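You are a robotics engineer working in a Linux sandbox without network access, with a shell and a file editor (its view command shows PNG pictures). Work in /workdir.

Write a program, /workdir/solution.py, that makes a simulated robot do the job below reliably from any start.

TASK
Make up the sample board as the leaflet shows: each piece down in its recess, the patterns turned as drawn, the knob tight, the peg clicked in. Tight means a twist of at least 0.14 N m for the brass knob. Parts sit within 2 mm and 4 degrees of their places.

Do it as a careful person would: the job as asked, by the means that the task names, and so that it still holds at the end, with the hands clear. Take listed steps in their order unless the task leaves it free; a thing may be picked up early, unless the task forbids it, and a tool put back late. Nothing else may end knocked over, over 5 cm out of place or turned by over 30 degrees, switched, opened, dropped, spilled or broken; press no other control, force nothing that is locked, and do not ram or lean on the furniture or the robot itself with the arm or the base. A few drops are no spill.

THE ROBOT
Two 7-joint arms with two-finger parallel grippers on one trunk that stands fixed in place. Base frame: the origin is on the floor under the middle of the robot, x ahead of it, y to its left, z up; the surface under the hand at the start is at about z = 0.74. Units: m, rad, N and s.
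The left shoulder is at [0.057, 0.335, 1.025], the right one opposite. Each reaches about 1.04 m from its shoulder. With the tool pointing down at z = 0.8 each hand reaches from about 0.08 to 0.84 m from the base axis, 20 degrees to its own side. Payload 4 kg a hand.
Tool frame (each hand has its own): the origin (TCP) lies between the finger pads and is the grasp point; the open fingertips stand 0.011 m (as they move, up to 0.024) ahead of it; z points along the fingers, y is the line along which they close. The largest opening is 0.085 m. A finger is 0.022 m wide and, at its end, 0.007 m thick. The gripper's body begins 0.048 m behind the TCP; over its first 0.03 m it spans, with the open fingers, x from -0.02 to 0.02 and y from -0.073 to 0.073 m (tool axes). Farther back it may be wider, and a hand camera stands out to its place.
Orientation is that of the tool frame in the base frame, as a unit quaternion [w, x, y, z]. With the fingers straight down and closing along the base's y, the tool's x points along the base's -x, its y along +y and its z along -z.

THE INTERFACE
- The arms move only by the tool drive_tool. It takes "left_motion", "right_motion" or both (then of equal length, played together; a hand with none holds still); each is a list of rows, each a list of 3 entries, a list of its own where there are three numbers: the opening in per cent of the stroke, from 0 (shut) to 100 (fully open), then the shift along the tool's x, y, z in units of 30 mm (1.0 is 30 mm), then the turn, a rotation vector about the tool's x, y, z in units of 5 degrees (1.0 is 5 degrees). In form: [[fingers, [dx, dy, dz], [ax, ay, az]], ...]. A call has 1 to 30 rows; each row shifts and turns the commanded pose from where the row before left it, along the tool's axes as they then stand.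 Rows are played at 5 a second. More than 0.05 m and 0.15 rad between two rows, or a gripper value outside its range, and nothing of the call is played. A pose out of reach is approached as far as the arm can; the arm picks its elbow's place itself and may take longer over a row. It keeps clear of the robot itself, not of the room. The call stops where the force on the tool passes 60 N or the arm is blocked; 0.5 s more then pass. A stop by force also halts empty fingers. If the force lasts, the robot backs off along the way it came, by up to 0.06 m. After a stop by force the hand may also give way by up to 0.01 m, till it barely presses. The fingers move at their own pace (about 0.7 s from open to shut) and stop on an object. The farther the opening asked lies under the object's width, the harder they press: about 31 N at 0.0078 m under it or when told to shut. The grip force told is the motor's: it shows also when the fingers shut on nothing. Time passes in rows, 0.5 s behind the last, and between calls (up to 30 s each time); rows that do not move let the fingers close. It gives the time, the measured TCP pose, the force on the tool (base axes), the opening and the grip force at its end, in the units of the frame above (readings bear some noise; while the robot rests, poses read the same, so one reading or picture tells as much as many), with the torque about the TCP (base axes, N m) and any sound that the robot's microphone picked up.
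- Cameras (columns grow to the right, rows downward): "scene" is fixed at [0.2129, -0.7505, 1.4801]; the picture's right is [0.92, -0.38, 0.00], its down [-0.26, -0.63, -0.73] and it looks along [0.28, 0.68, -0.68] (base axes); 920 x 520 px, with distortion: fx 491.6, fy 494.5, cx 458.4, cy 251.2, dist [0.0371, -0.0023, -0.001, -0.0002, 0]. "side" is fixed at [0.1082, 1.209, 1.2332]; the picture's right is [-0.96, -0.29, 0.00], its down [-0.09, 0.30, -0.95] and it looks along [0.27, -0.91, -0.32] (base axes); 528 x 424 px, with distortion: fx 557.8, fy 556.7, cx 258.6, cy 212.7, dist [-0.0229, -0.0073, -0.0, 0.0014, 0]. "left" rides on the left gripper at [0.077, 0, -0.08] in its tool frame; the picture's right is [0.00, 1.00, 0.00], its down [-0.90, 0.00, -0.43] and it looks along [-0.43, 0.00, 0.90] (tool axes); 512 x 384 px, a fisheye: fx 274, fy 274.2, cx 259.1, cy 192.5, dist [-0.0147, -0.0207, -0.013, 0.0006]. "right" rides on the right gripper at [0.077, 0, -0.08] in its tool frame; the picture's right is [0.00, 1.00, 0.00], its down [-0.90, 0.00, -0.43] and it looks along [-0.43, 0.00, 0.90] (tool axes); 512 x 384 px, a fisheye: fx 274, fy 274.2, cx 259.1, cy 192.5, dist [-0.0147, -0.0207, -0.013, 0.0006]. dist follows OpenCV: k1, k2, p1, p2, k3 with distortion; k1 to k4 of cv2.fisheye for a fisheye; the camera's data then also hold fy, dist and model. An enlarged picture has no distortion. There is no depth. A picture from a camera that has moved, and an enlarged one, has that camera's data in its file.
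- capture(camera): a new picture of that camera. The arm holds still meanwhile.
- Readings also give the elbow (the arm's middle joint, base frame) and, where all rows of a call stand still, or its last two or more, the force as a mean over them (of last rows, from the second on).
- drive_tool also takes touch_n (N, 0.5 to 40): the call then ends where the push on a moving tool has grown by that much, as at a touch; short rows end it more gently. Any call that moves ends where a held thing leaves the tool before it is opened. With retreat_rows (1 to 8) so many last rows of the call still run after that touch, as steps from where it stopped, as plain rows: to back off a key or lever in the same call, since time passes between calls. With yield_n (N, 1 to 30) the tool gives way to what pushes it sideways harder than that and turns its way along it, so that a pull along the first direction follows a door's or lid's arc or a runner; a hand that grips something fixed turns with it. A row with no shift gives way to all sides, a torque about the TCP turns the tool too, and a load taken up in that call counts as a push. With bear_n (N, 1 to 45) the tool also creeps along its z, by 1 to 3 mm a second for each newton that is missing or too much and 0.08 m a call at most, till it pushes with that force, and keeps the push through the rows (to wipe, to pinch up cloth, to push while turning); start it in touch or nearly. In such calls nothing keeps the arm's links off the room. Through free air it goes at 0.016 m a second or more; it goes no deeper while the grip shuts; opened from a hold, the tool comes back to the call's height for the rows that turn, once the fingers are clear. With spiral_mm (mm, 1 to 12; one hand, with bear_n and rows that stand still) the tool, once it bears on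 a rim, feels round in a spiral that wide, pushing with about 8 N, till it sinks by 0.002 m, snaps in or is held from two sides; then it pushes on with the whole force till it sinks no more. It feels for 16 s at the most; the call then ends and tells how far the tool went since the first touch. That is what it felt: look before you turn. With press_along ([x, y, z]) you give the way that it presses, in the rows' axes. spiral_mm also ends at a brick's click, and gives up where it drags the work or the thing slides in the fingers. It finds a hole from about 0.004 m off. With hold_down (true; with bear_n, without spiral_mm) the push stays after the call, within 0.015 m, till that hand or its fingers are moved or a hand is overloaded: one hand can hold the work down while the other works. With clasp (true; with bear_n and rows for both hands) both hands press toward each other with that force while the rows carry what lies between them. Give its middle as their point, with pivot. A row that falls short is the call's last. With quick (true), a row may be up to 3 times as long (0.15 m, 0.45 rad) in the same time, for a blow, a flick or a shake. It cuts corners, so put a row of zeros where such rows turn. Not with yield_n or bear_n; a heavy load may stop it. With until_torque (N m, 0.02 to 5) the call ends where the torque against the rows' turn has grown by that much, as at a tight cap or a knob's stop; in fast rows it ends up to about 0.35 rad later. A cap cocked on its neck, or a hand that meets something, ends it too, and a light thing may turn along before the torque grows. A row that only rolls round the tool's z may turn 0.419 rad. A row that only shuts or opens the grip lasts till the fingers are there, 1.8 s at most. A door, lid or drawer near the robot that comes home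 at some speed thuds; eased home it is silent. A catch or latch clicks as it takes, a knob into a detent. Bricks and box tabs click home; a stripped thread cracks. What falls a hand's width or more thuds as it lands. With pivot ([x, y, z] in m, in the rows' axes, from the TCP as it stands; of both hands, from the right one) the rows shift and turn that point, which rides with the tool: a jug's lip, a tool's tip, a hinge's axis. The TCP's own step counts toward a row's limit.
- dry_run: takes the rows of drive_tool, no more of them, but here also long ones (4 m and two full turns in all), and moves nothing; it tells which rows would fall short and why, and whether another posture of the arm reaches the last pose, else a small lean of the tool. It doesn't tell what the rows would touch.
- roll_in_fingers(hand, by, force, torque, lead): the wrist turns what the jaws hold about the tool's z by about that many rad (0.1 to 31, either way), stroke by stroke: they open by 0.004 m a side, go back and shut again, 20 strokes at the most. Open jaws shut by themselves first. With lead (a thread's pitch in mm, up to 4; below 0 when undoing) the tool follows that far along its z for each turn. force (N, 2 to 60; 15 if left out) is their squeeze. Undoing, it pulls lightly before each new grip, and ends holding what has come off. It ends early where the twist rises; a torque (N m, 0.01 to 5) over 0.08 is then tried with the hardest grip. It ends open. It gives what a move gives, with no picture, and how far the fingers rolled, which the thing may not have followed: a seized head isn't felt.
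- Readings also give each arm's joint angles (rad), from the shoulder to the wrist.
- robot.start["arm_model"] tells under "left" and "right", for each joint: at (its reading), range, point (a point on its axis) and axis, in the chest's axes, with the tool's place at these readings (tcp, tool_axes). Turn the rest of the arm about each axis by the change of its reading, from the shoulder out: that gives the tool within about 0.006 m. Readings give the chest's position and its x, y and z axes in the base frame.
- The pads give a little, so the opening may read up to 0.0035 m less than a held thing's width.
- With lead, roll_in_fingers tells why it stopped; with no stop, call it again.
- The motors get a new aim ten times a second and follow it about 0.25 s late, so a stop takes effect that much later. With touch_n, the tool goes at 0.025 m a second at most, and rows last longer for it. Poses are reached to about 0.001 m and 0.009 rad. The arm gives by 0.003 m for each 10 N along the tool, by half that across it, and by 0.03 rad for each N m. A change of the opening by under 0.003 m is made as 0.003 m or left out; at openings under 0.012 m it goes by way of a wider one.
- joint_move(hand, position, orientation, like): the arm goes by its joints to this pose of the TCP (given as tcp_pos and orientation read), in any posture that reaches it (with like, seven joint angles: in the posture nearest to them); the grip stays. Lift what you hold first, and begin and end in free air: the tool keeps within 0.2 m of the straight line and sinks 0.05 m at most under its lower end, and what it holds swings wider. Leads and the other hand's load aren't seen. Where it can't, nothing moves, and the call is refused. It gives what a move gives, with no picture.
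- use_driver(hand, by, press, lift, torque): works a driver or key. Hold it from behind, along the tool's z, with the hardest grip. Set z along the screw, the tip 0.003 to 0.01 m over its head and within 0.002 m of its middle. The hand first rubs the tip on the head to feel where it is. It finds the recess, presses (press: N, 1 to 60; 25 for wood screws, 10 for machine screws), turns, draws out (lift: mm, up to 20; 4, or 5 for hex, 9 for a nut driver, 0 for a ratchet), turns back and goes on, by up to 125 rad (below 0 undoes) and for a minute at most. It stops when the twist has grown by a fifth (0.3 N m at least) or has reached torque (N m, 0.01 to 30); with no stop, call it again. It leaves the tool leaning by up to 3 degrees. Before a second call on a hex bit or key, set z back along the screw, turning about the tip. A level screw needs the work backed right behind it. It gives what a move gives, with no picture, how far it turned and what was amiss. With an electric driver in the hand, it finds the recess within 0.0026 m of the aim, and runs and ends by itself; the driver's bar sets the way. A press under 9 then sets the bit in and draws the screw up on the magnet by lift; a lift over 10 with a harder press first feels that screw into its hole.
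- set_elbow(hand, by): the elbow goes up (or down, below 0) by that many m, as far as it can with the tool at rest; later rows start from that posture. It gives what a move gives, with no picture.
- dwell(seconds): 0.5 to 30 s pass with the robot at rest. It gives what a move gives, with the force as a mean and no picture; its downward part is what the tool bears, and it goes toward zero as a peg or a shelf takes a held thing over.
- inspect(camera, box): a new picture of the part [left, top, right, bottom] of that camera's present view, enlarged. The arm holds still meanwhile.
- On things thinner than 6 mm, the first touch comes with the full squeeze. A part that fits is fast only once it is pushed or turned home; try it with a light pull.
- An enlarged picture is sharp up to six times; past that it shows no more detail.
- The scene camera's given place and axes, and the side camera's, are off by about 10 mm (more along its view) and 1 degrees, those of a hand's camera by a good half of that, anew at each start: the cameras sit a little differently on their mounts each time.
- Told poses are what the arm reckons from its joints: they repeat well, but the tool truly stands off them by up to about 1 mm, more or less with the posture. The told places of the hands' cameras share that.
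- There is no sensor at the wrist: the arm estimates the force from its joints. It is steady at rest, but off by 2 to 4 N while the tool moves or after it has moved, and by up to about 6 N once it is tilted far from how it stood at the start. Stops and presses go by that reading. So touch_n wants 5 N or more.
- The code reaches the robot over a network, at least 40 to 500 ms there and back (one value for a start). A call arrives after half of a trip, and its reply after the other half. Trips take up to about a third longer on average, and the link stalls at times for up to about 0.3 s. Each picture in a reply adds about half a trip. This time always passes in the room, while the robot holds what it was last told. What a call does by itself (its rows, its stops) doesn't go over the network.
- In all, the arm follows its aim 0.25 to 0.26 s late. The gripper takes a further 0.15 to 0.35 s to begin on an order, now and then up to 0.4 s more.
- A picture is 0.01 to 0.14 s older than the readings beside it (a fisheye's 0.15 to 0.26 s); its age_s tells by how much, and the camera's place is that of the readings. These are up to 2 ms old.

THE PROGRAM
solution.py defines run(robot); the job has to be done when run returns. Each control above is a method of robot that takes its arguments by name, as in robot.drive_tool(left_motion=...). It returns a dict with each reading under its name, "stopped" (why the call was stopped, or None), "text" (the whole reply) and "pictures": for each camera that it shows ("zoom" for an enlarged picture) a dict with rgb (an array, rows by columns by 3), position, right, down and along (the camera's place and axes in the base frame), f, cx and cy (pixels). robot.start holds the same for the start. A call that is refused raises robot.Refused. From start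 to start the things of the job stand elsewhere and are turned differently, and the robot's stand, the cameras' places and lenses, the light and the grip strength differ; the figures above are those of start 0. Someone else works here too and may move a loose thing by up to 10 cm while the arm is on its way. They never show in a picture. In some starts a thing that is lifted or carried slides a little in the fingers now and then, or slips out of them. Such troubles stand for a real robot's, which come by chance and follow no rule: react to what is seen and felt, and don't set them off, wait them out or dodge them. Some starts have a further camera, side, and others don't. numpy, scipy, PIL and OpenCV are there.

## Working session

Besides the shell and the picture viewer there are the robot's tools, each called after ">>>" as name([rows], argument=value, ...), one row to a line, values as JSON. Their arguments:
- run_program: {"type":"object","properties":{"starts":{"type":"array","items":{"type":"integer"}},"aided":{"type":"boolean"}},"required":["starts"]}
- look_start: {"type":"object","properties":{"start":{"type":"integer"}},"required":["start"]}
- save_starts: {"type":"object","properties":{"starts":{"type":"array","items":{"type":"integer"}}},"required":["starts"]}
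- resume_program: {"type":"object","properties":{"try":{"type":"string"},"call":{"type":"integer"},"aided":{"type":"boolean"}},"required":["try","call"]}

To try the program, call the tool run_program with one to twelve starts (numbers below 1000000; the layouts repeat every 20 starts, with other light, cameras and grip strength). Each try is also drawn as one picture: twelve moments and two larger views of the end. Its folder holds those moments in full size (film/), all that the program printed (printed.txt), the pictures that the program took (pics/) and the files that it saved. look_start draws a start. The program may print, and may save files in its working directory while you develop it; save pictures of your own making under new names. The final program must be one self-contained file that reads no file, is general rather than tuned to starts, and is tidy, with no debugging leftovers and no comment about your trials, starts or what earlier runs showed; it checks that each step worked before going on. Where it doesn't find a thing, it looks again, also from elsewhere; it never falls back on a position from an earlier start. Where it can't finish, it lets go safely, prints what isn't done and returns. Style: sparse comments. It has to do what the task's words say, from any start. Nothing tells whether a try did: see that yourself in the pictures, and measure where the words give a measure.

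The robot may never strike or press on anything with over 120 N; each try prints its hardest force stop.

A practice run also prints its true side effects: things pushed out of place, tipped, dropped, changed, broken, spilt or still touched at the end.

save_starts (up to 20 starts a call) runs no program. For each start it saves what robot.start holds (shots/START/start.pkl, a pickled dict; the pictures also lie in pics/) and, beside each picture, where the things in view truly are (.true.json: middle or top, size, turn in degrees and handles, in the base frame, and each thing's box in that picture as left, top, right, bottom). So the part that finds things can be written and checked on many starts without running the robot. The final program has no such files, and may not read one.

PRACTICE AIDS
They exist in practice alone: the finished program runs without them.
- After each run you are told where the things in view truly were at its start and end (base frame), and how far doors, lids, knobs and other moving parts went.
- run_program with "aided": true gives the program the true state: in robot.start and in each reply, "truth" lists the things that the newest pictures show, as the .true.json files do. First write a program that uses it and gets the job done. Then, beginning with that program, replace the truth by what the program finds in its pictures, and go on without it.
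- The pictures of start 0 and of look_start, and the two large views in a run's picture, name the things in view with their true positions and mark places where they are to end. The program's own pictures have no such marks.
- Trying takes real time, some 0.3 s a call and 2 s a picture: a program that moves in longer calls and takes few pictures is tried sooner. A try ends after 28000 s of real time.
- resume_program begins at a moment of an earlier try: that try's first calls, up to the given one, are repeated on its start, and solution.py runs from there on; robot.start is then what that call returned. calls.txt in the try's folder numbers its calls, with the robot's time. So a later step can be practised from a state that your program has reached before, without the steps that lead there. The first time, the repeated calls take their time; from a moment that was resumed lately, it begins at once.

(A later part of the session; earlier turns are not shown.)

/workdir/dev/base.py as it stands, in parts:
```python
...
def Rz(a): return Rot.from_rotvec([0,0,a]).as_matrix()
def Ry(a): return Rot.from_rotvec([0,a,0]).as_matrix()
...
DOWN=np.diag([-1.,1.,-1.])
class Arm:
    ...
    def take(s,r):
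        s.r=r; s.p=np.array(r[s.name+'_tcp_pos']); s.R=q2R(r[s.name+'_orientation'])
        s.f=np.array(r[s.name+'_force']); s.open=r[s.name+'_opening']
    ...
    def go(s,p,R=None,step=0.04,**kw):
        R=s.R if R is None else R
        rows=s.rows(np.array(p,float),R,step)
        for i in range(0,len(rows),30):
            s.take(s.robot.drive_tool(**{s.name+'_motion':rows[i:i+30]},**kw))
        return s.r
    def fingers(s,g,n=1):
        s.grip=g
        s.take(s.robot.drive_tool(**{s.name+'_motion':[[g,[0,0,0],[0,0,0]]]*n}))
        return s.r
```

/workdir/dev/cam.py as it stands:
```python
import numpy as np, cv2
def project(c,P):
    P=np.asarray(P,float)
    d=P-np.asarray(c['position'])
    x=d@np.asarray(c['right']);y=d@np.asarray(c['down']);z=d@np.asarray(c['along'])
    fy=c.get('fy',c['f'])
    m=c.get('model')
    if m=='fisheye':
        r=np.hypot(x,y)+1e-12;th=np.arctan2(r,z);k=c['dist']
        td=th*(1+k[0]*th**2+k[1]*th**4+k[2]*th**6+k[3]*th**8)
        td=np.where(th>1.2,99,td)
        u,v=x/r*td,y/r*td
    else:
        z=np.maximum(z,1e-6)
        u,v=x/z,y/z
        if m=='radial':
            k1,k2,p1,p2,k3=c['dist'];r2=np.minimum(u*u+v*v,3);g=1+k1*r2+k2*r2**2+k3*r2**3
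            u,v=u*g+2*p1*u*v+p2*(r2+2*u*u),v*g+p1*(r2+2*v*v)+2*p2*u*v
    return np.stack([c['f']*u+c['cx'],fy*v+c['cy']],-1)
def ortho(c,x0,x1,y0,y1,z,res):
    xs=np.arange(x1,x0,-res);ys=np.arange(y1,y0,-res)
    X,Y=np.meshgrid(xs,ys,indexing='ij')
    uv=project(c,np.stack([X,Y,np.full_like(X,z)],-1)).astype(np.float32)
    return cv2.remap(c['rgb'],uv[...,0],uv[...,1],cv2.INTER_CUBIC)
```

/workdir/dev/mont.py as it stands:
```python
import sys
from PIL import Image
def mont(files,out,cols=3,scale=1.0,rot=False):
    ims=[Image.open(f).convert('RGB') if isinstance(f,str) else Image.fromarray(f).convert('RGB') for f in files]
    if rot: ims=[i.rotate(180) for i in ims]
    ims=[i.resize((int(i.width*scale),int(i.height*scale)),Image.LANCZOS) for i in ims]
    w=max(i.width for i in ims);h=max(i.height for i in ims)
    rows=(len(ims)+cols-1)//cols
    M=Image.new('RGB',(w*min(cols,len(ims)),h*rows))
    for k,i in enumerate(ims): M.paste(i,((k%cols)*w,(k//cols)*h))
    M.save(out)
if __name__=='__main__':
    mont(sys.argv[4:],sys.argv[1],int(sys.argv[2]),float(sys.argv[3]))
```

View /workdir/pics/o0.png

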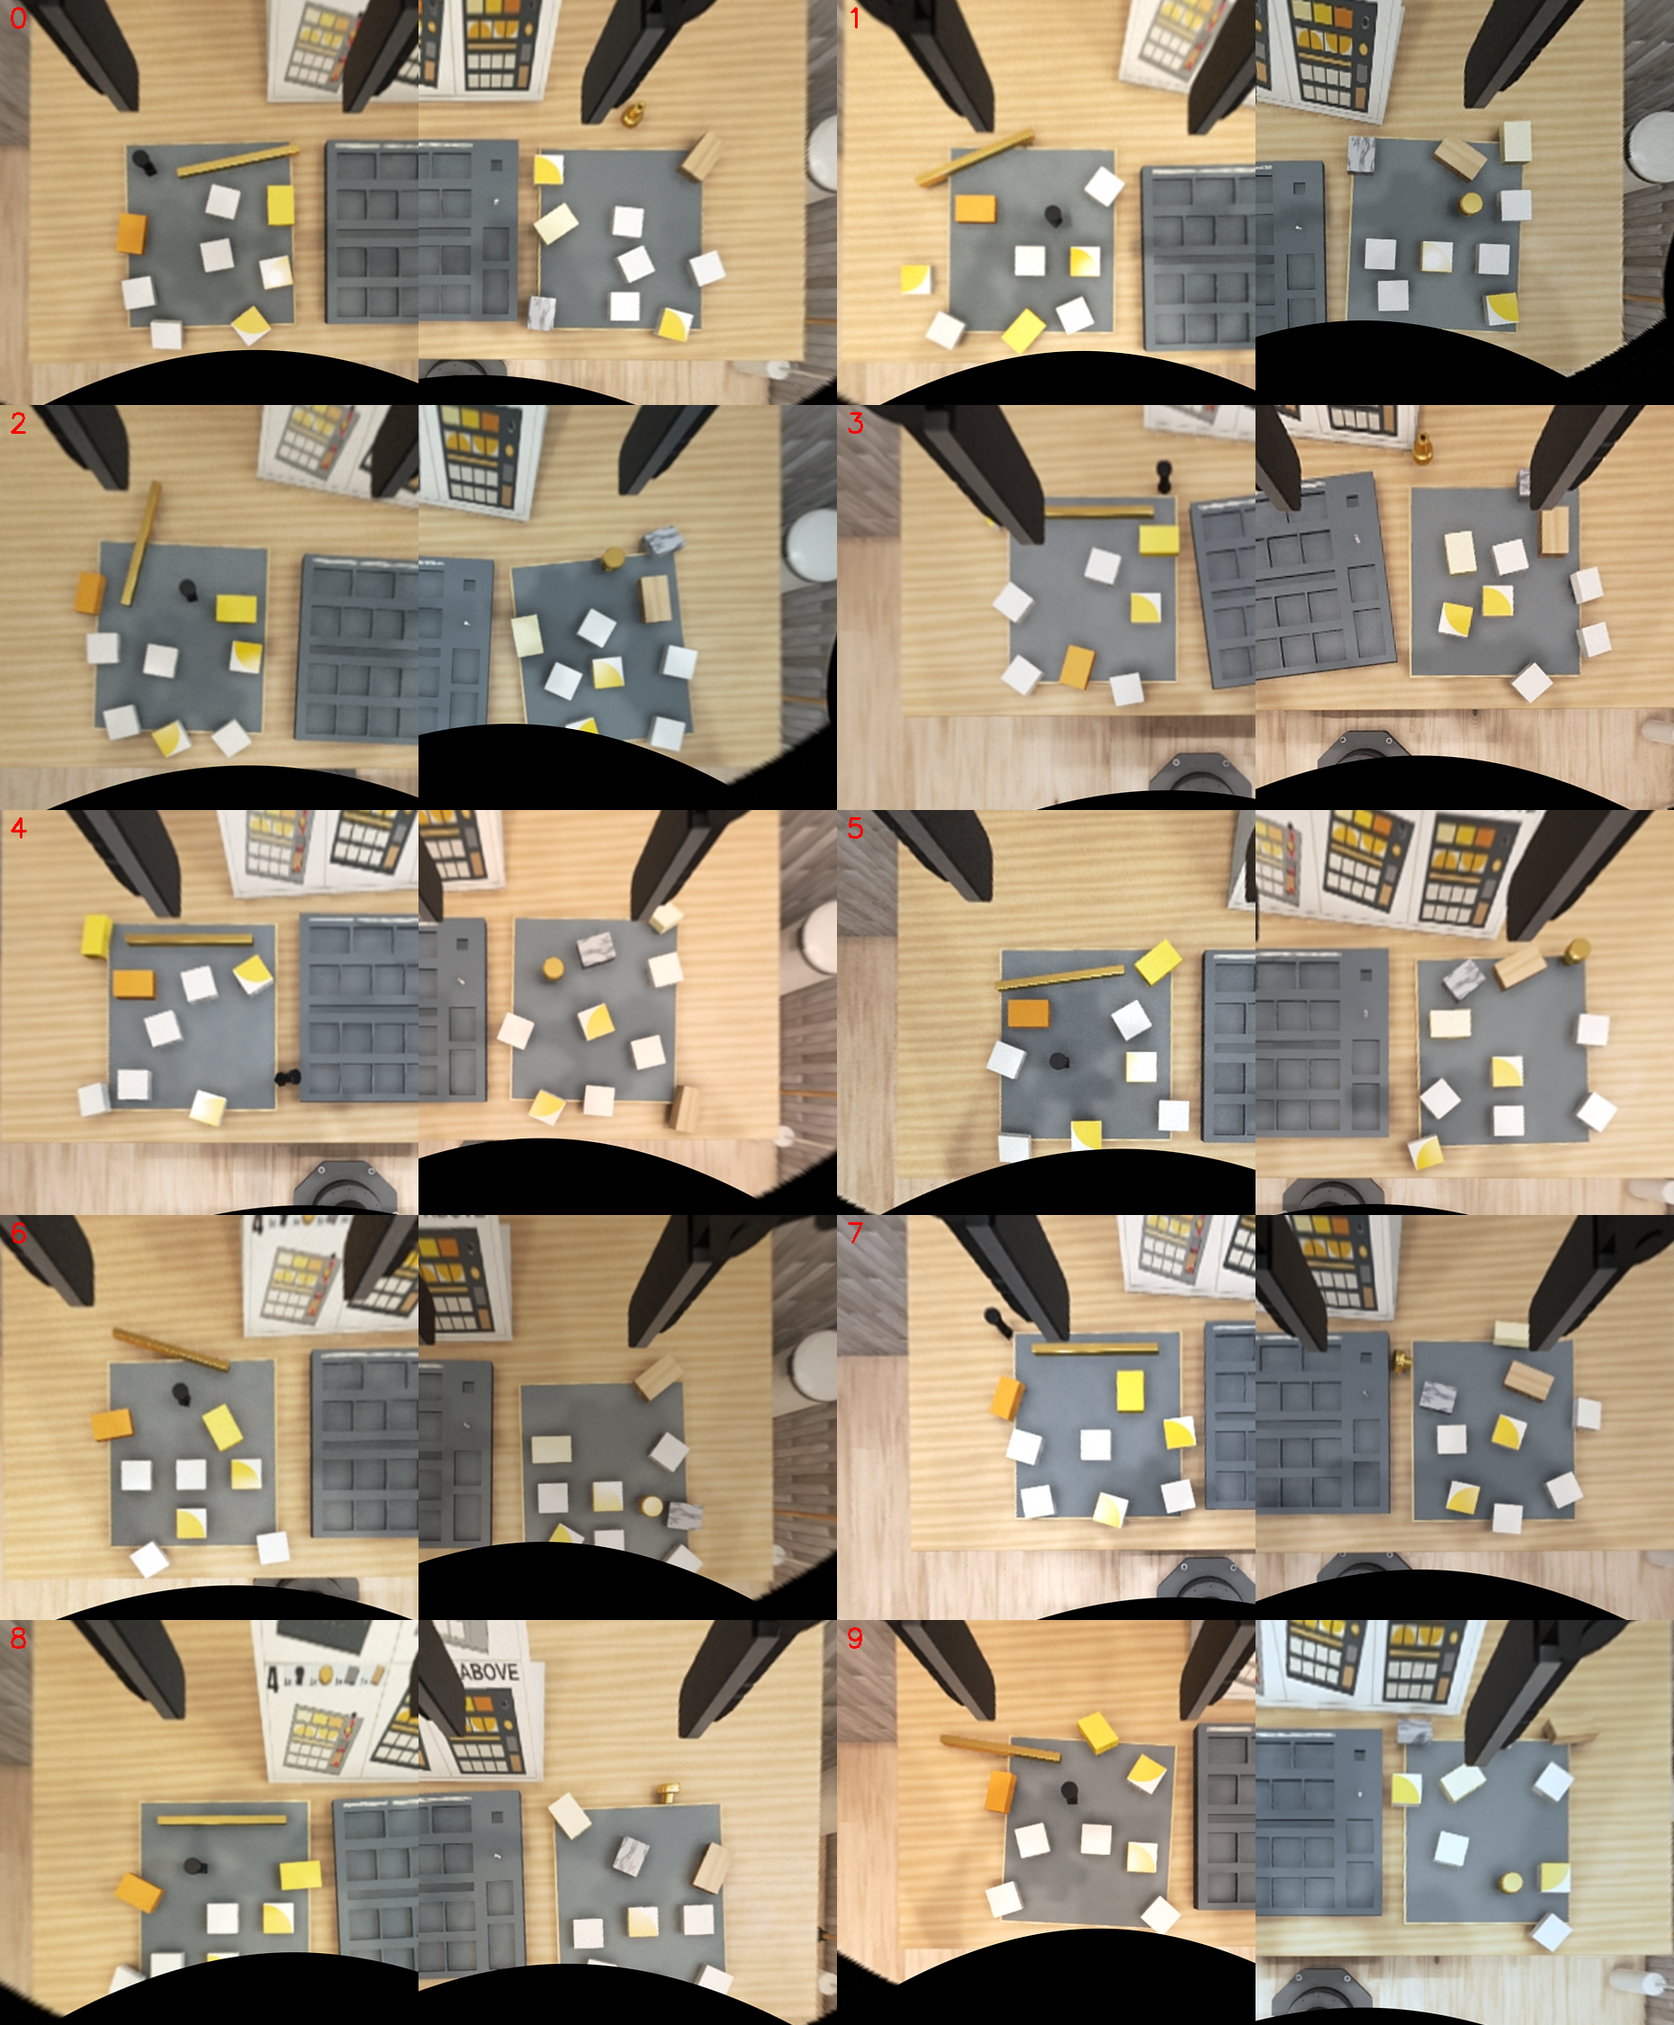

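View /workdir/pics/o1.png

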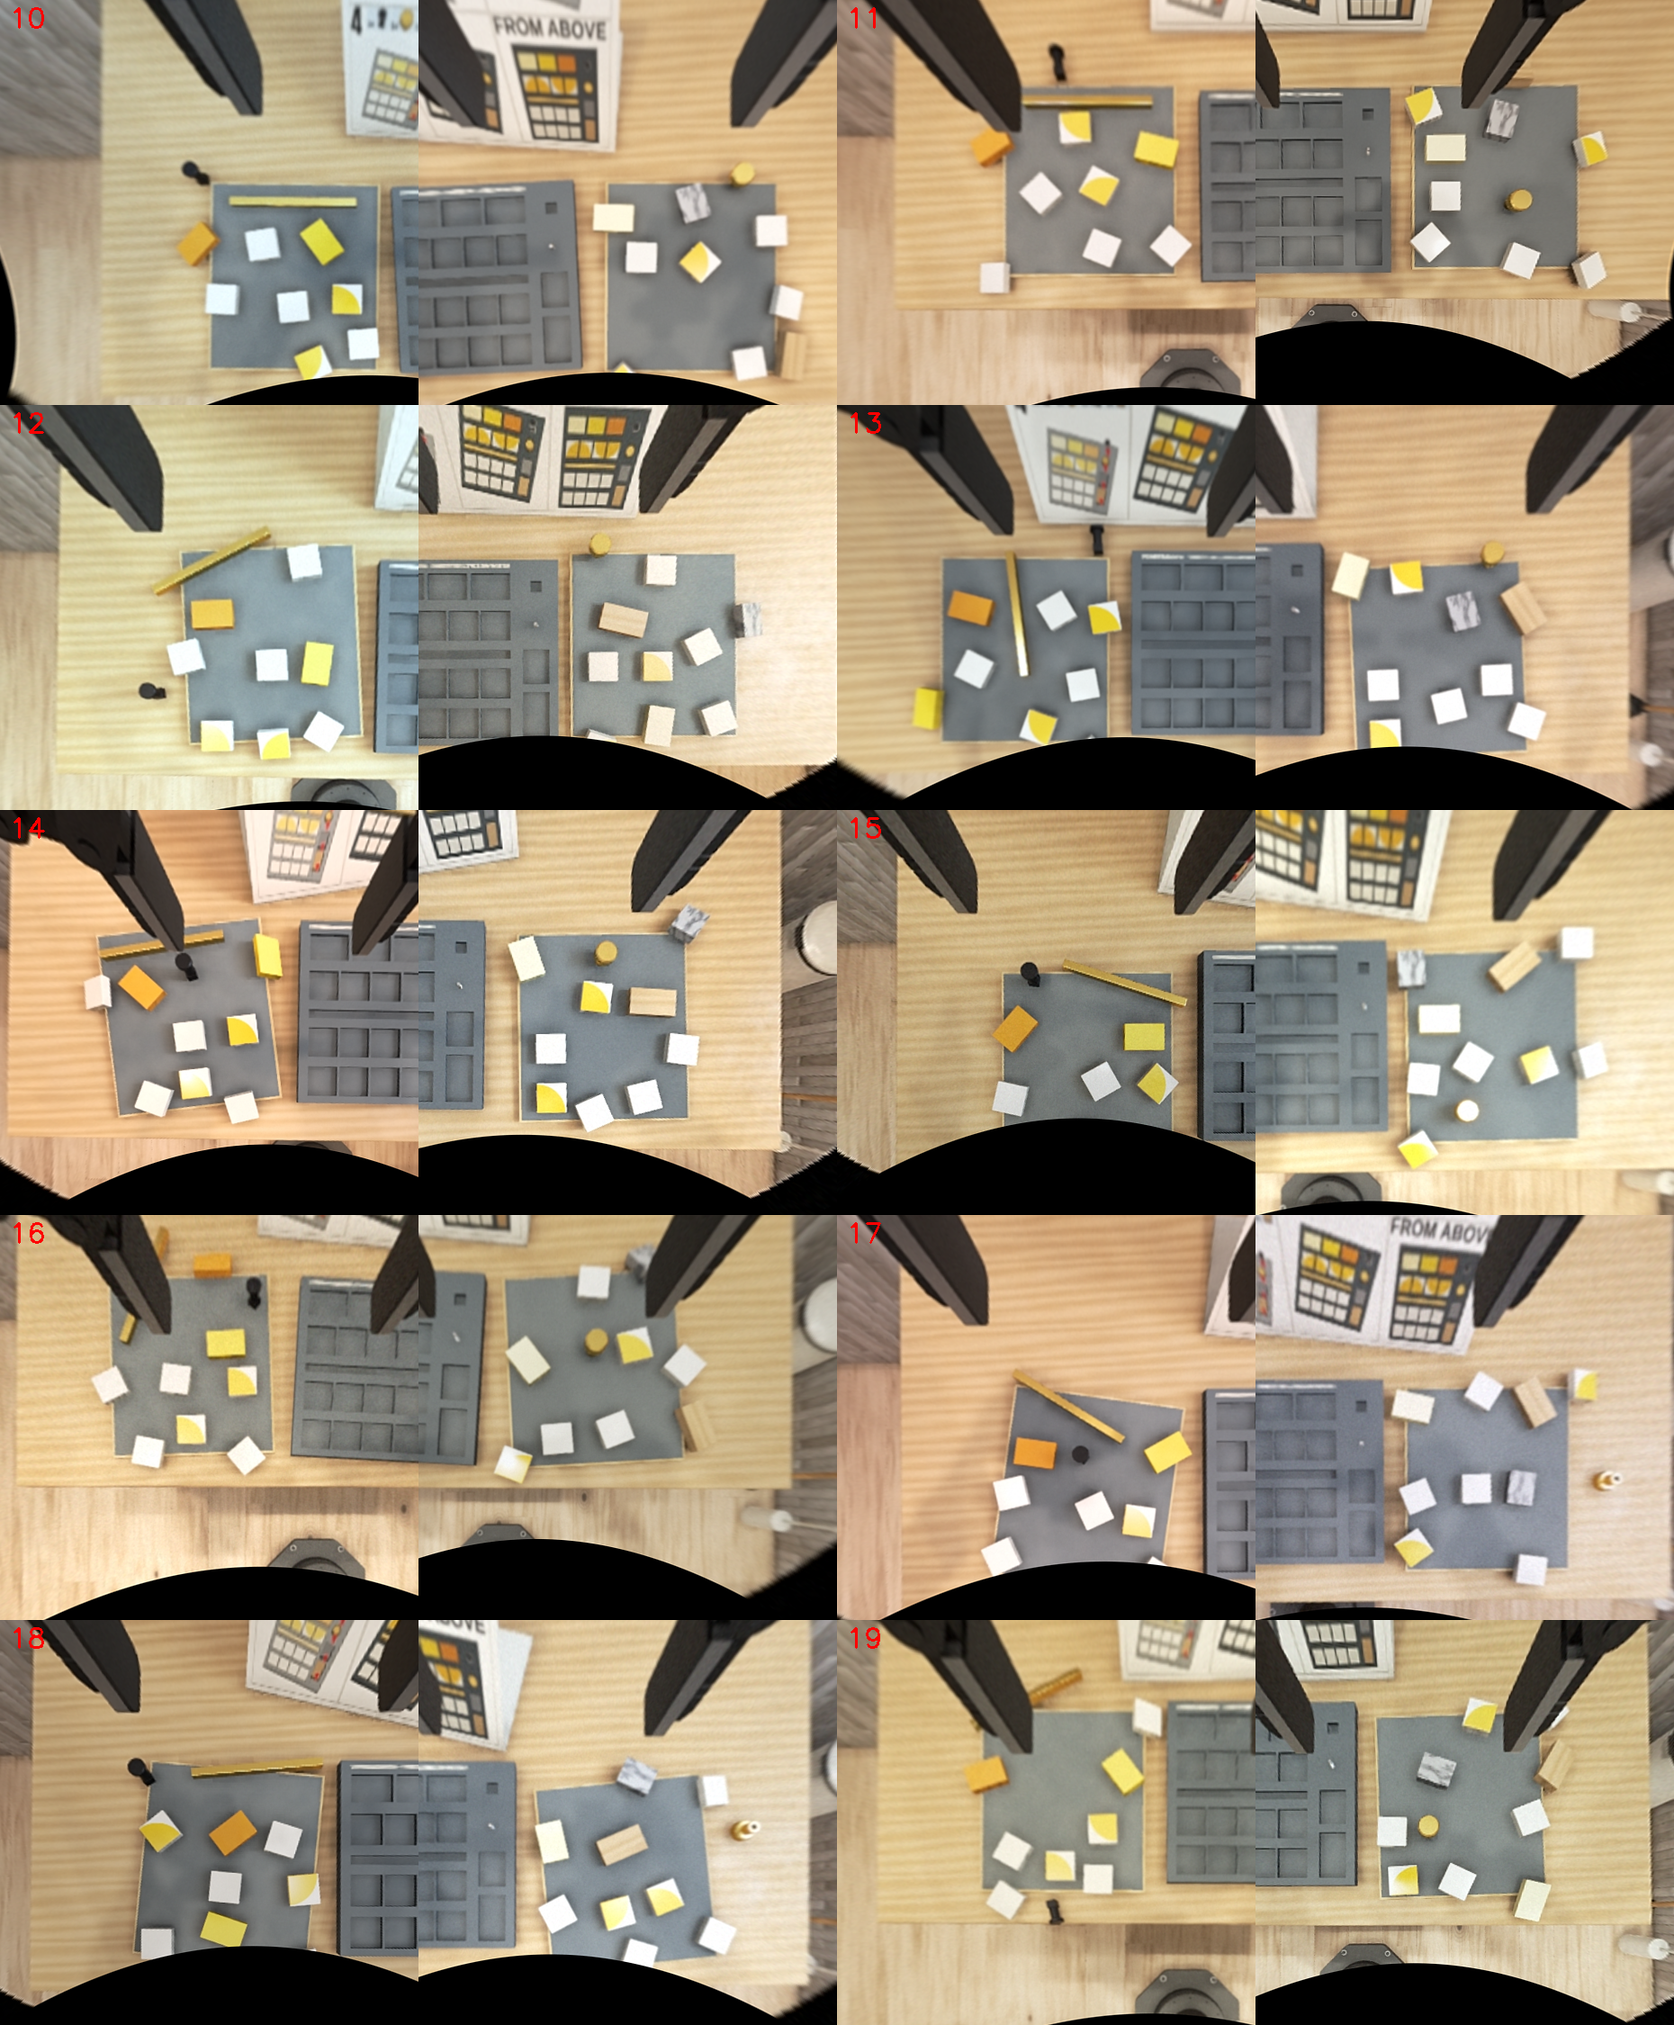

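```bash
cd /workdir; cat dev/base.py dev/cam.py > solution.py; cat >> solution.py <<'EOF'
import time
CP=np.array([0.077,0,-0.08]); CA=np.array([-0.4305,0,0.9026]); CD=np.array([-0.9026,0,-0.4305]); CR=np.array([0,1.,0])
def camof(a):
    c=dict(a.robot.start['pictures'][a.name]); c.update(position=a.p+a.R@CP,right=a.R@CR,down=a.R@CD,along=a.R@CA); return c
out=[]
def zoom(a,P,rad,tag):
    c=camof(a);P=np.array(P);u,v=project(c,P);h=c['f']*rad/np.linalg.norm(P-c['position'])
    box=[int(max(0,u-h)),int(max(0,v-h)),int(min(512,u+h)),int(min(384,v+h))]
    t=time.time()
    z=a.robot.inspect(camera=a.name,box=box)['pictures']['zoom']
    print(tag,box,z['f'],z['cx'],z['cy'],z['rgb'].shape,np.round(a.R.T@(z['position']-a.p),4),np.round(a.R.T@z['along'],4),round(time.time()-t,1))
    out.append(dict(tag=tag,hand=a.name,p=a.p,R=a.R,pic=z))
def run(robot):
    L=Arm(robot,'left');R=Arm(robot,'right')
    L.go([0.4,0.45,1.05],Rz(0.5)@DOWN)
    B=np.array([0.488,-0.01,0.758])
    for yaw in (0,-90,-180,-270):
        t=time.time()
        Rt=Rz(np.radians(yaw))@DOWN
        p=B+[0,0,0.26]+Rt@[0.03,0,0]
        r=R.go(p,Rt)
        print(yaw,np.round((R.p-p)*1000,1),np.round(Rot.from_matrix(R.R@Rt.T).as_rotvec(),4),r['right_joint angles'],r['right_elbow'],R.f,r['time_s'],time.time()-t,[l for l in r['text'].split('\n') if 'allow' in l])
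        zoom(R,B,0.17,'board')
    for k in range(3):
        r=R.fingers(100);print('still',np.round((R.p-p)*1000,1),np.round(Rot.from_matrix(R.R@Rt.T).as_rotvec(),4),R.f,r['time_s'])
    for k in range(3):
        r=R.go(p,Rt);print('again',np.round((R.p-p)*1000,1),np.round(Rot.from_matrix(R.R@Rt.T).as_rotvec(),4),R.f,r['time_s'])
    for yaw,dx,dy in ((-270,.07,.07),(-270,-.07,-.07),(-180,-.07,.07),(-180,.07,-.07),(-90,.07,.07),(-90,-.07,-.07),(0,-.07,.07),(0,.07,-.07)):
        Rt=Rz(np.radians(yaw))@DOWN;p=B+[dx,dy,0.13]
        r=R.go(p,Rt)
        print(yaw,np.round((R.p-p)*1000,1),np.round(Rot.from_matrix(R.R@Rt.T).as_rotvec(),4),r['right_joint angles'],r['right_elbow'],R.f)
        zoom(R,B+[dx,dy,0],0.09,'quad')
    R.go([0.56,-0.12,0.81],DOWN)
    zoom(R,[0.538,-0.12,0.762],0.022,'stud');zoom(R,[0.594,-0.12,0.758],0.025,'hole')
    R.go([0.56,-0.12,0.81],Rz(-1.57)@DOWN)
    zoom(R,[0.538,-0.12,0.762],0.022,'stud');zoom(R,[0.594,-0.12,0.758],0.025,'hole')
    R.go([0.6,-0.3,0.88],DOWN)
    K=np.array([0.675,-0.335,0.753])
    R.go(K+[0,0,0.06],DOWN);zoom(R,K,0.03,'knob')
    R.go(K+[-0.03,0,0.05],Ry(-0.7)@DOWN);zoom(R,K,0.03,'knob')
    R.go(K+[0,0.03,0.05],Rz(-1.57)@Ry(-0.7)@DOWN);zoom(R,K,0.03,'knob')
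    R.go([0.55,-0.3,0.95],DOWN)
    R.go([0.56,-0.01,1.02],Ry(-0.7)@DOWN)
    zoom(R,[0.77,-0.01,0.875],0.2,'leaf')
    zoom(R,[0.735,-0.13,0.80],0.07,'leaf')
    zoom(R,[0.735,0.11,0.80],0.07,'leaf')
    pickle.dump(out,open('out.pkl','wb'))
EOF
```

```text
(no output)
```

>>> run_program(starts=[0], aided=true)

```text
start 0: the program ran to its end; ended at 58 s after 49 calls; force stops 0; side effects: none; picture: runs/003_start0/film.png
truly, at the start (base frame, m): sample board middle [0.488, -0.01, 0.755], turned -90.0 degrees; white tile middle [0.327, 0.384, 0.753], turned -4.0 degrees; white tile middle [0.368, -0.323, 0.755], turned -90.0 degrees; white tile middle [0.534, 0.296, 0.755], turned 166.0 degrees; white tile middle [0.435, -0.34, 0.755], turned -65.0 degrees; white tile middle [0.451, 0.305, 0.755], turned -169.0 degrees; white tile middle [0.429, -0.453, 0.755], turned 21.0 degrees; white tile middle [0.393, 0.426, 0.755], turned 10.0 degrees; white tile middle [0.502, -0.327, 0.755], turned 85.0 degrees; brass trim middle [0.6, 0.271, 0.755], turned 102.0 degrees; patterned tile middle [0.341, 0.252, 0.755], turned 128.0 degrees; patterned tile middle [0.339, -0.403, 0.755], turned -105.0 degrees; patterned tile middle [0.424, 0.213, 0.755], turned 11.0 degrees; patterned tile middle [0.584, -0.201, 0.755], turned -90.0 degrees; cream paint sample middle [0.498, -0.213, 0.755], turned 125.0 degrees; yellow paint sample middle [0.529, 0.206, 0.755], turned -179.0 degrees
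truly, at the end (base frame, m): sample board middle [0.488, -0.01, 0.755], turned -90.0 degrees; white tile middle [0.327, 0.384, 0.753], turned -4.0 degrees; white tile middle [0.368, -0.323, 0.755], turned -90.0 degrees; white tile middle [0.534, 0.296, 0.755], turned 166.0 degrees; white tile middle [0.435, -0.34, 0.755], turned -65.0 degrees; white tile middle [0.451, 0.305, 0.755], turned -169.0 degrees; white tile middle [0.429, -0.453, 0.755], turned 21.0 degrees; white tile middle [0.393, 0.426, 0.755], turned 10.0 degrees; white tile middle [0.502, -0.327, 0.755], turned 85.0 degrees; brass trim middle [0.6, 0.271, 0.755], turned 102.0 degrees; patterned tile middle [0.341, 0.252, 0.755], turned 128.0 degrees; patterned tile middle [0.339, -0.403, 0.755], turned -105.0 degrees; patterned tile middle [0.424, 0.213, 0.755], turned 11.0 degrees; patterned tile middle [0.584, -0.201, 0.755], turned -90.0 degrees; cream paint sample middle [0.498, -0.213, 0.755], turned 125.0 degrees; yellow paint sample middle [0.529, 0.206, 0.755], turned -179.0 degrees
9 -0.0794] [-4.311e-01  4.000e-04  9.022e-01] 1.9
-180 [-1.  -0.8 -0.9] [ 0.004  0.004 -0.002] [0.606, 0.724, 0.264, 1.337, -0.199, 1.107, -0.316] [0.2931, -0.1751, 1.339] [-0.5  2.1  0. ]
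quad [147, 54, 369, 276] 533.0 258.8 326.0 (512, 512, 3) [ 0.0767  0.     -0.0798] [-4.296e-01 -1.000e-04  9.030e-01] 1.2
-90 [ 0.3 -0.1  0.1] [ 0.      0.     -0.0028] [0.614, 0.909, -0.119, 0.946, 0.098, 1.292, 0.852] [0.334, -0.1429, 1.2841] [0.7 1.3 0.2]
quad [148, 56, 368, 276] 540.6 258.8 324.1 (512, 512, 3) [ 0.0777 -0.0005 -0.0796] [-4.291e-01 -6.000e-04  9.033e-01] 1.3
-90 [-0.2 -0.9 -0.6] [ 0.0028 -0.0057  0.0028] [0.513, 0.483, -0.131, 1.787, 0.08, 0.871, 0.892] [0.2321, -0.239, 1.398] [ 0.2  0.8 -0.9]
quad [147, 55, 369, 277] 533.9 258.7 323.5 (512, 512, 3) [ 0.0779 -0.0001 -0.0796] [-0.4287 -0.0022  0.9035] 1.2
0 [ 0.6  0.9 -0.8] [-0.002  0.    -0.004] [0.525, 0.737, -0.539, 1.421, 0.398, 1.096, 2.005] [0.3061, -0.195, 1.3391] [ 0.2  2.  -0.1]
quad [147, 55, 369, 277] 533.9 258.7 323.5 (512, 512, 3) [ 0.077   0.0008 -0.0794] [-0.4292  0.0017  0.9032] 1.9
0 [-0.6 -0.3  0.1] [ 0.004  0.006 -0.004] [0.185, 0.787, -0.529, 1.309, 0.396, 1.152, 2.391] [0.3519, -0.281, 1.3239] [-0.3  2.5  0.2]
quad [148, 58, 368, 278] 542.3 258.8 318.9 (512, 512, 3) [ 0.0775  0.0012 -0.0792] [-0.4317 -0.0014  0.902 ] 1.2
stud [216, 136, 303, 222] 1574.6 253.1 335.9 (512, 512, 3) [ 0.0774  0.0007 -0.0797] [-4.289e-01  3.000e-04  9.033e-01] 1.1
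hole [219, 220, 299, 300] 1614.1 256.2 -162.9 (512, 512, 3) [ 0.0775  0.0007 -0.0796] [-4.289e-01 -2.000e-04  9.034e-01] 1.0
stud [180, 178, 259, 258] 1674.4 510.6 91.2 (512, 512, 3) [ 0.0779 -0.0003 -0.0797] [-4.279e-01 -4.000e-04  9.038e-01] 1.7
hole [276, 171, 363, 258] 1477.6 -91.9 127.1 (512, 512, 3) [ 0.0778 -0.0003 -0.0797] [-0.4278  0.      0.9038] 1.0
knob [209, 156, 312, 260] 1310.5 248.6 177.4 (512, 512, 3) [ 0.0775  0.0007 -0.0794] [-0.4316  0.0016  0.902 ] 1.2
knob [206, 143, 313, 250] 1273.3 253.9 236.2 (512, 512, 3) [ 0.0774  0.0009 -0.0796] [-0.4298 -0.0014  0.9029] 1.8
knob [205, 142, 312, 249] 1274.9 258.6 241.2 (512, 512, 3) [ 0.0775  0.0001 -0.0798] [-4.296e-01 -6.000e-04  9.030e-01] 1.2
leaf [105, 30, 413, 337] 335.2 256.0 276.0 (512, 512, 3) [ 0.0784  0.0004 -0.0795] [-0.4286  0.0023  0.9035] 1.4
leaf [122, 75, 221, 174] 1119.9 668.5 580.5 (512, 512, 3) [ 0.0786  0.0004 -0.0793] [-0.4294  0.0029  0.9031] 1.0
leaf [296, 74, 396, 173] 1109.0 -150.5 582.0 (512, 512, 3) [ 0.0786  0.0004 -0.0795] [-0.4299  0.0034  0.9028] 0.8
```

```bash
cd /workdir; cat runs/003*/printed.txt; python3 -c "
import sys,pickle,glob; sys.path.insert(0,'/workdir/dev')
from mont import mont
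o=pickle.load(open(glob.glob('runs/003*/out.pkl')[0],'rb'))
mont([o[i]['pic']['rgb'] for i in (0,11,12,13,16,17,19,20,21)],'/workdir/pics/a.png',3,1.0,True)"
```

```text
0 [ 0.   0.5 -0.6] [-0.004  0.002 -0.002] [0.461, 0.539, -0.379, 1.264, 0.195, 1.377, 2.313] [0.254, -0.2401, 1.3871] [1.1 1.8 1.3] 3.1 0.7900524139404297 ["right joints allow a turn about the tool's z of: [6.283, -1.396]"]
board [128, 23, 390, 285] 407.8 256.1 342.7 (512, 512, 3) [ 0.0776  0.0008 -0.0793] [-0.4304  0.0028  0.9026] 1.6
-90 [0.3 0.  1.5] [ 0.0042 -0.0014 -0.    ] [0.677, 0.607, -0.009, 1.094, 0.002, 1.435, 0.887] [0.251, -0.184, 1.37] [-1.5  2.5 -0.1] 6.4 1.7717936038970947 ["right joints allow a turn about the tool's z of: [4.363, -2.443]"]
board [128, 24, 388, 284] 413.0 258.6 343.3 (512, 512, 3) [ 0.0777 -0.0005 -0.0794] [-4.286e-01  3.000e-04  9.034e-01] 1.8
-180 [-0.4  0.5 -0.2] [ 0.002 -0.004  0.008] [0.768, 0.628, 0.321, 1.082, -0.187, 1.454, -0.478] [0.2428, -0.161, 1.3641] [0.  2.7 0. ] 9.6 1.818354606628418 ["right joints allow a turn about the tool's z of: [2.967, -4.014]"]
board [128, 23, 390, 285] 407.8 256.1 342.7 (512, 512, 3) [ 0.0763 -0.0006 -0.0793] [-0.4319 -0.0026  0.9019] 1.2
-270 [-0.2 -0.7  0.2] [-0.0028 -0.     -0.0028] [0.983, 0.572, 0.702, 1.271, -0.361, 1.424, -1.883] [0.1942, -0.141, 1.376] [-0.3  0.4 -1.4] 12.9 2.1393685340881348 ["right joints allow a turn about the tool's z of: [1.571, -5.934]"]
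board [128, 24, 389, 285] 410.9 257.2 341.9 (512, 512, 3) [ 0.076   0.0002 -0.0793] [-0.4334  0.0019  0.9012] 2.0
still [ 0.  -0.7  0. ] [-0.0014  0.0014 -0.    ] [-0.2  0.1 -1.2] 13.8
still [ 0.  -0.7  0. ] [-0.0014  0.0014 -0.    ] [-0.3  0.1 -1.3] 14.6
still [ 0.  -0.7  0.1] [-0.0014  0.0014 -0.    ] [ 0.   0.1 -1.5] 15.3
again [-0.8  0.9  0.3] [-0.0014  0.0014 -0.    ] [1.8 0.7 0.1] 16.1
again [ 0.4 -0.6 -0.3] [-0.0014  0.0014 -0.    ] [-0.3  1.5  0.4] 16.9
again [0.7 0.3 0. ] [-0.0014  0.0014 -0.    ] [-1.6  1.3  0.1] 17.6
-270 [0.4 0.4 0.7] [ 0.0042 -0.0014 -0.0028] [0.911, 0.949, 0.635, 0.967, -0.518, 1.358, -1.962] [0.276, -0.0621, 1.267] [ 0.6  0.7 -0.6]
quad [149, 55, 369, 275] 539.4 256.1 326.4 (512, 512, 3) [ 0.0763  0.0007 -0.0791] [-4.305e-01  6.000e-04  9.026e-01] 1.9
-270 [-0.3  0.  -0.2] [ 0.0042 -0.0014 -0.0014] [1.073, 0.539, 0.686, 1.805, -0.419, 0.942, -1.78] [0.1712, -0.1401, 1.3842] [ 0.9  1.4 -0.7]
quad [148, 55, 369, 276] 536.7 257.4 325.1 (512, 512, 3) [ 0.0761  0.0003 -0.0794] [-4.318e-01  4.000e-04  9.019e-01] 1.2
-180 [ 0.3  0.7 -0.7] [-0.008 -0.     0.006] [0.979, 0.674, 0.257, 1.438, -0.175, 1.061, -0.684] [0.2121, -0.114, 1.3529] [-0.1  0.8  0.9]
quad [148, 56, 369, 278] 537.7 257.4 321.3 (512, 512, 3) [ 0.0765 -0.0009 -0.0794] [-4.311e-01  4.000e-04  9.022e-01] 1.9
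-180 [-1.  -0.8 -0.9] [ 0.004  0.004 -0.002] [0.606, 0.724, 0.264, 1.337, -0.199, 1.107, -0.316] [0.2931, -0.1751, 1.339] [-0.5  2.1  0. ]
quad [147, 54, 369, 276] 533.0 258.8 326.0 (512, 512, 3) [ 0.0767  0.     -0.0798] [-4.296e-01 -1.000e-04  9.030e-01] 1.2
-90 [ 0.3 -0.1  0.1] [ 0.      0.     -0.0028] [0.614, 0.909, -0.119, 0.946, 0.098, 1.292, 0.852] [0.334, -0.1429, 1.2841] [0.7 1.3 0.2]
quad [148, 56, 368, 276] 540.6 258.8 324.1 (512, 512, 3) [ 0.0777 -0.0005 -0.0796] [-4.291e-01 -6.000e-04  9.033e-01] 1.3
-90 [-0.2 -0.9 -0.6] [ 0.0028 -0.0057  0.0028] [0.513, 0.483, -0.131, 1.787, 0.08, 0.871, 0.892] [0.2321, -0.239, 1.398] [ 0.2  0.8 -0.9]
quad [147, 55, 369, 277] 533.9 258.7 323.5 (512, 512, 3) [ 0.0779 -0.0001 -0.0796] [-0.4287 -0.0022  0.9035] 1.2
0 [ 0.6  0.9 -0.8] [-0.002  0.    -0.004] [0.525, 0.737, -0.539, 1.421, 0.398, 1.096, 2.005] [0.3061, -0.195, 1.3391] [ 0.2  2.  -0.1]
quad [147, 55, 369, 277] 533.9 258.7 323.5 (512, 512, 3) [ 0.077   0.0008 -0.0794] [-0.4292  0.0017  0.9032] 1.9
0 [-0.6 -0.3  0.1] [ 0.004  0.006 -0.004] [0.185, 0.787, -0.529, 1.309, 0.396, 1.152, 2.391] [0.3519, -0.281, 1.3239] [-0.3  2.5  0.2]
quad [148, 58, 368, 278] 542.3 258.8 318.9 (512, 512, 3) [ 0.0775  0.0012 -0.0792] [-0.4317 -0.0014  0.902 ] 1.2
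stud [216, 136, 303, 222] 1574.6 253.1 335.9 (512, 512, 3) [ 0.0774  0.0007 -0.0797] [-4.289e-01  3.000e-04  9.033e-01] 1.1
hole [219, 220, 299, 300] 1614.1 256.2 -162.9 (512, 512, 3) [ 0.0775  0.0007 -0.0796] [-4.289e-01 -2.000e-04  9.034e-01] 1.0
stud [180, 178, 259, 258] 1674.4 510.6 91.2 (512, 512, 3) [ 0.0779 -0.0003 -0.0797] [-4.279e-01 -4.000e-04  9.038e-01] 1.7
hole [276, 171, 363, 258] 1477.6 -91.9 127.1 (512, 512, 3) [ 0.0778 -0.0003 -0.0797] [-0.4278  0.      0.9038] 1.0
knob [209, 156, 312, 260] 1310.5 248.6 177.4 (512, 512, 3) [ 0.0775  0.0007 -0.0794] [-0.4316  0.0016  0.902 ] 1.2
knob [206, 143, 313, 250] 1273.3 253.9 236.2 (512, 512, 3) [ 0.0774  0.0009 -0.0796] [-0.4298 -0.0014  0.9029] 1.8
knob [205, 142, 312, 249] 1274.9 258.6 241.2 (512, 512, 3) [ 0.0775  0.0001 -0.0798] [-4.296e-01 -6.000e-04  9.030e-01] 1.2
leaf [105, 30, 413, 337] 335.2 256.0 276.0 (512, 512, 3) [ 0.0784  0.0004 -0.0795] [-0.4286  0.0023  0.9035] 1.4
leaf [122, 75, 221, 174] 1119.9 668.5 580.5 (512, 512, 3) [ 0.0786  0.0004 -0.0793] [-0.4294  0.0029  0.9031] 1.0
leaf [296, 74, 396, 173] 1109.0 -150.5 582.0 (512, 512, 3) [ 0.0786  0.0004 -0.0795] [-0.4299  0.0034  0.9028] 0.8
```

View /workdir/pics/a.png

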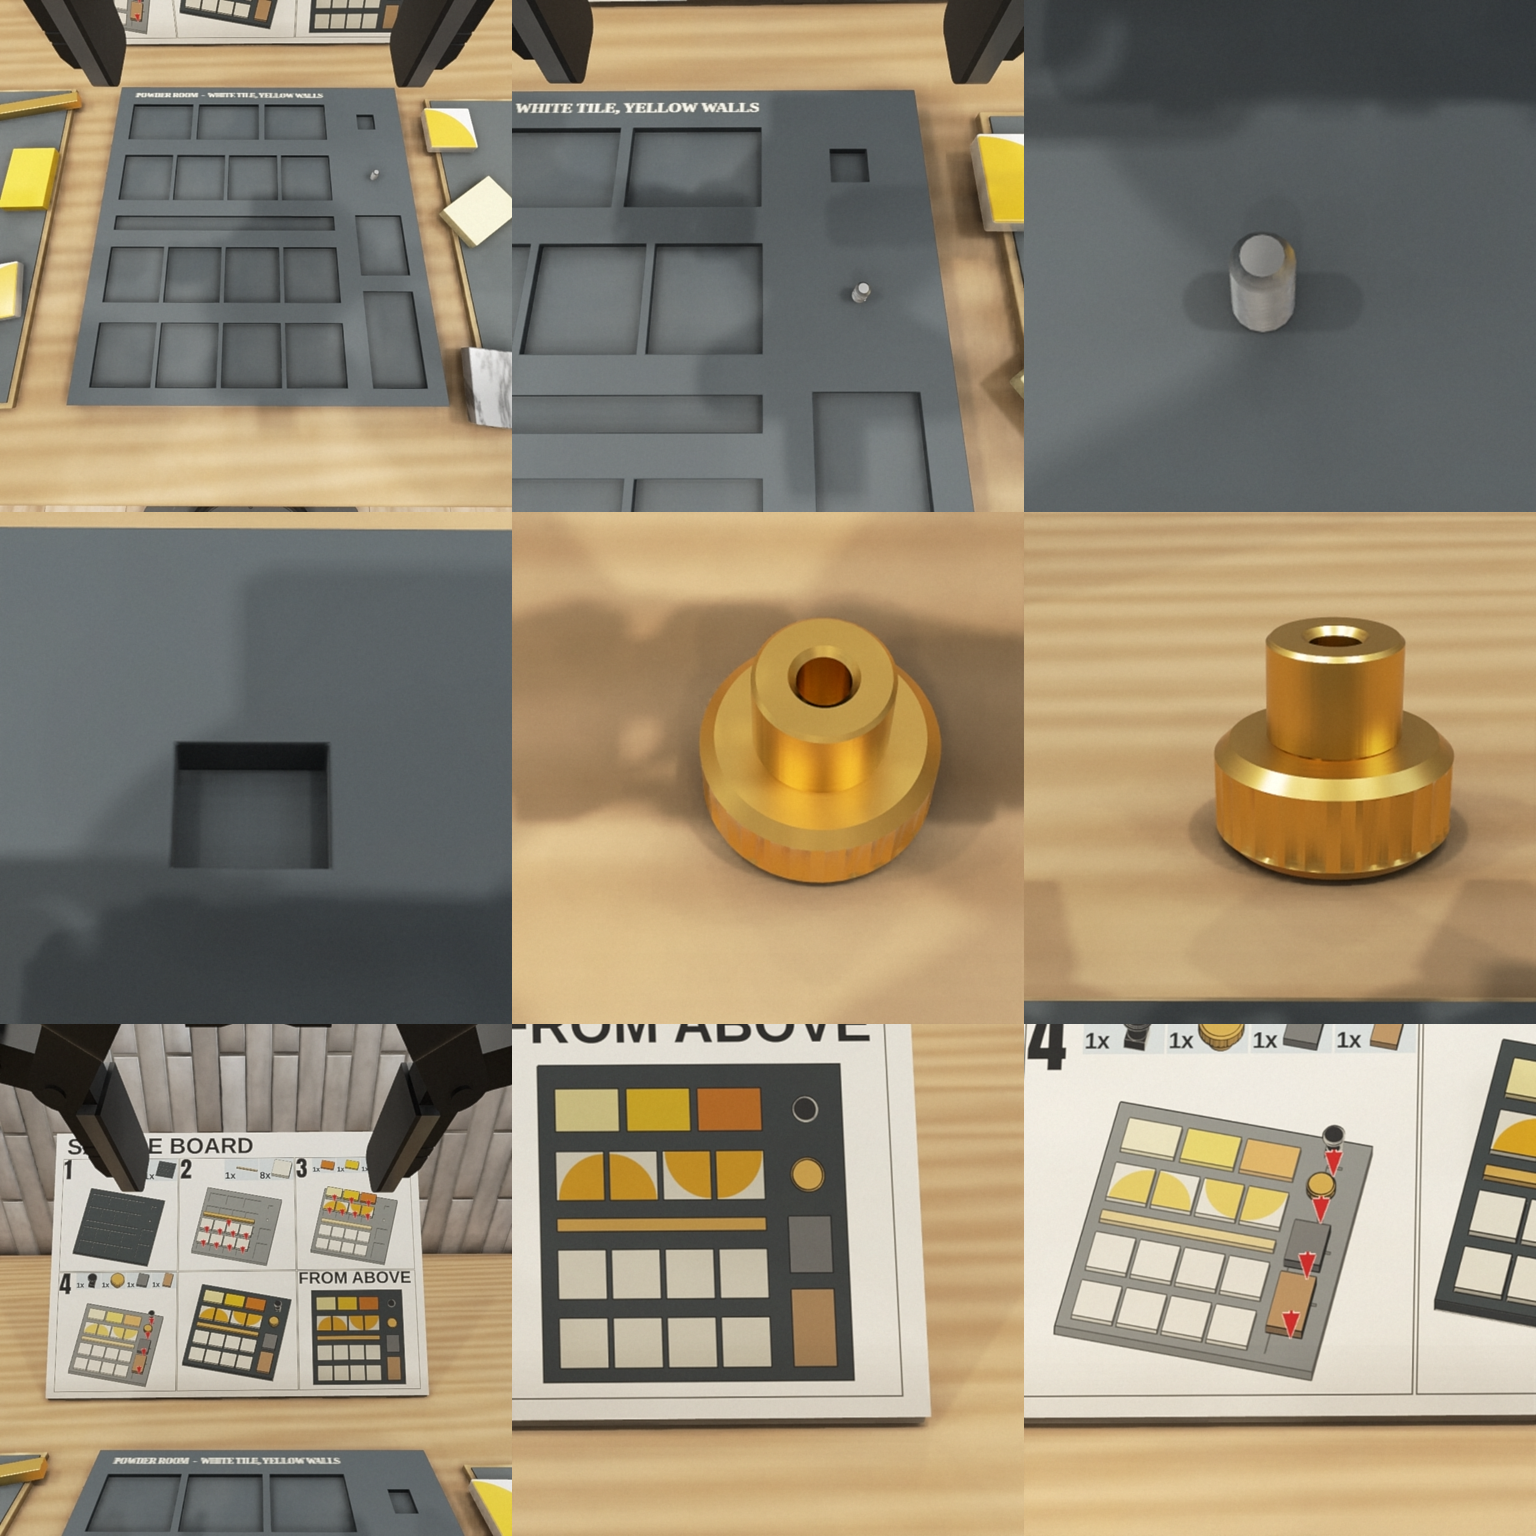

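```bash
cd /workdir; cat > dev/t1.py <<'EOF'
import sys,pickle,glob; sys.path.insert(0,'/workdir/dev')
from cam import *
o=pickle.load(open(glob.glob('runs/003*/out.pkl')[0],'rb'))
im=ortho(o[0]['pic'],0.488-0.16,0.488+0.16,-0.17,0.15,0.759,0.0004)
for k in range(0,800,50):
    cv2.line(im,(k,0),(k,8),(255,0,0));cv2.line(im,(0,k),(8,k),(255,0,0))
cv2.imwrite('pics/a.png',im[...,::-1])
EOF
python3 dev/t1.py
cat dev/base.py dev/cam.py > solution.py; sed -n '/^import time/,/^def run/p' runs/003_start0/solution.py | grep -v 'print(tag' >> solution.py; cp solution.py dev/head0.py; cat >> solution.py <<'EOF'
    L=Arm(robot,'left');R=Arm(robot,'right')
    R.go([0.5,-0.1,0.85],Rz(-1.57)@DOWN)
    p0=R.p.copy();R0=R.R.copy()
    def mv(rows,**k):
        R.take(robot.drive_tool(right_motion=rows,**k))
        return ' '.join('%5.1f'%v for v in list(R0.T@(R.p-p0)*1000)+list(1000*Rot.from_matrix(R0.T@R.R).as_rotvec()))
    for d,n in ((20,1),(20,8),(3,1),(0.3,1)):
        print('step',d,n)
        for k in range(4):
            print(mv([[100,[0,0,d/30/n],[0,0,0]]]*n),'|',mv([[100,[0,0,-d/30/n],[0,0,0]]]*n))
    print('lateral 0.3')
    for k in range(4): print(mv([[100,[0.01,0,0],[0,0,0]]]),'|',mv([[100,[0.01,0,0],[0,0,0]]]))
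    for k in range(4): print(mv([[100,[-0.01,0,0],[0,0,0]]]),'|',mv([[100,[-0.01,0,0],[0,0,0]]]))
    print('turn 0.25deg')
    for k in range(3): print(mv([[100,[0,0,0],[0,0,0.05]]]),'|',mv([[100,[0,0,0],[0,0,0.05]]]))
    P=np.array([0.59,0.415,0.765])
    L.go(P+[0,0,0.07],DOWN);zoom(L,P,0.035,'peg')
    L.go(P+[-0.03,0,0.06],Ry(-0.7)@DOWN);zoom(L,P,0.035,'peg')
    L.go(P+[0,-0.03,0.06],Rz(1.57)@Ry(-0.7)@DOWN);zoom(L,P,0.035,'peg')
    L.go(P+[0,-0.0,0.12],Rz(1.57)@DOWN)
    for g in (100,55,20):
        L.fingers(g,2);print(L.open);zoom(L,L.p+L.R@[0,0,0.015],0.06,'fingers')
    R.fingers(0,2)
    for P in ([0.56,-0.12],[0.38,-0.03],[0.55,-0.28],[0.68,-0.25]):
        R.go([*P,0.82]);R.go([*P,0.80])
        r=R.go([*P,0.75],step=0.002,touch_n=5);print(R.p,R.f,r['stopped']);R.fingers(0,2);print(R.p,R.f)
        R.go([*P,0.83])
    pickle.dump(out,open('out.pkl','wb'))
EOF
```

```text
(no output)
```

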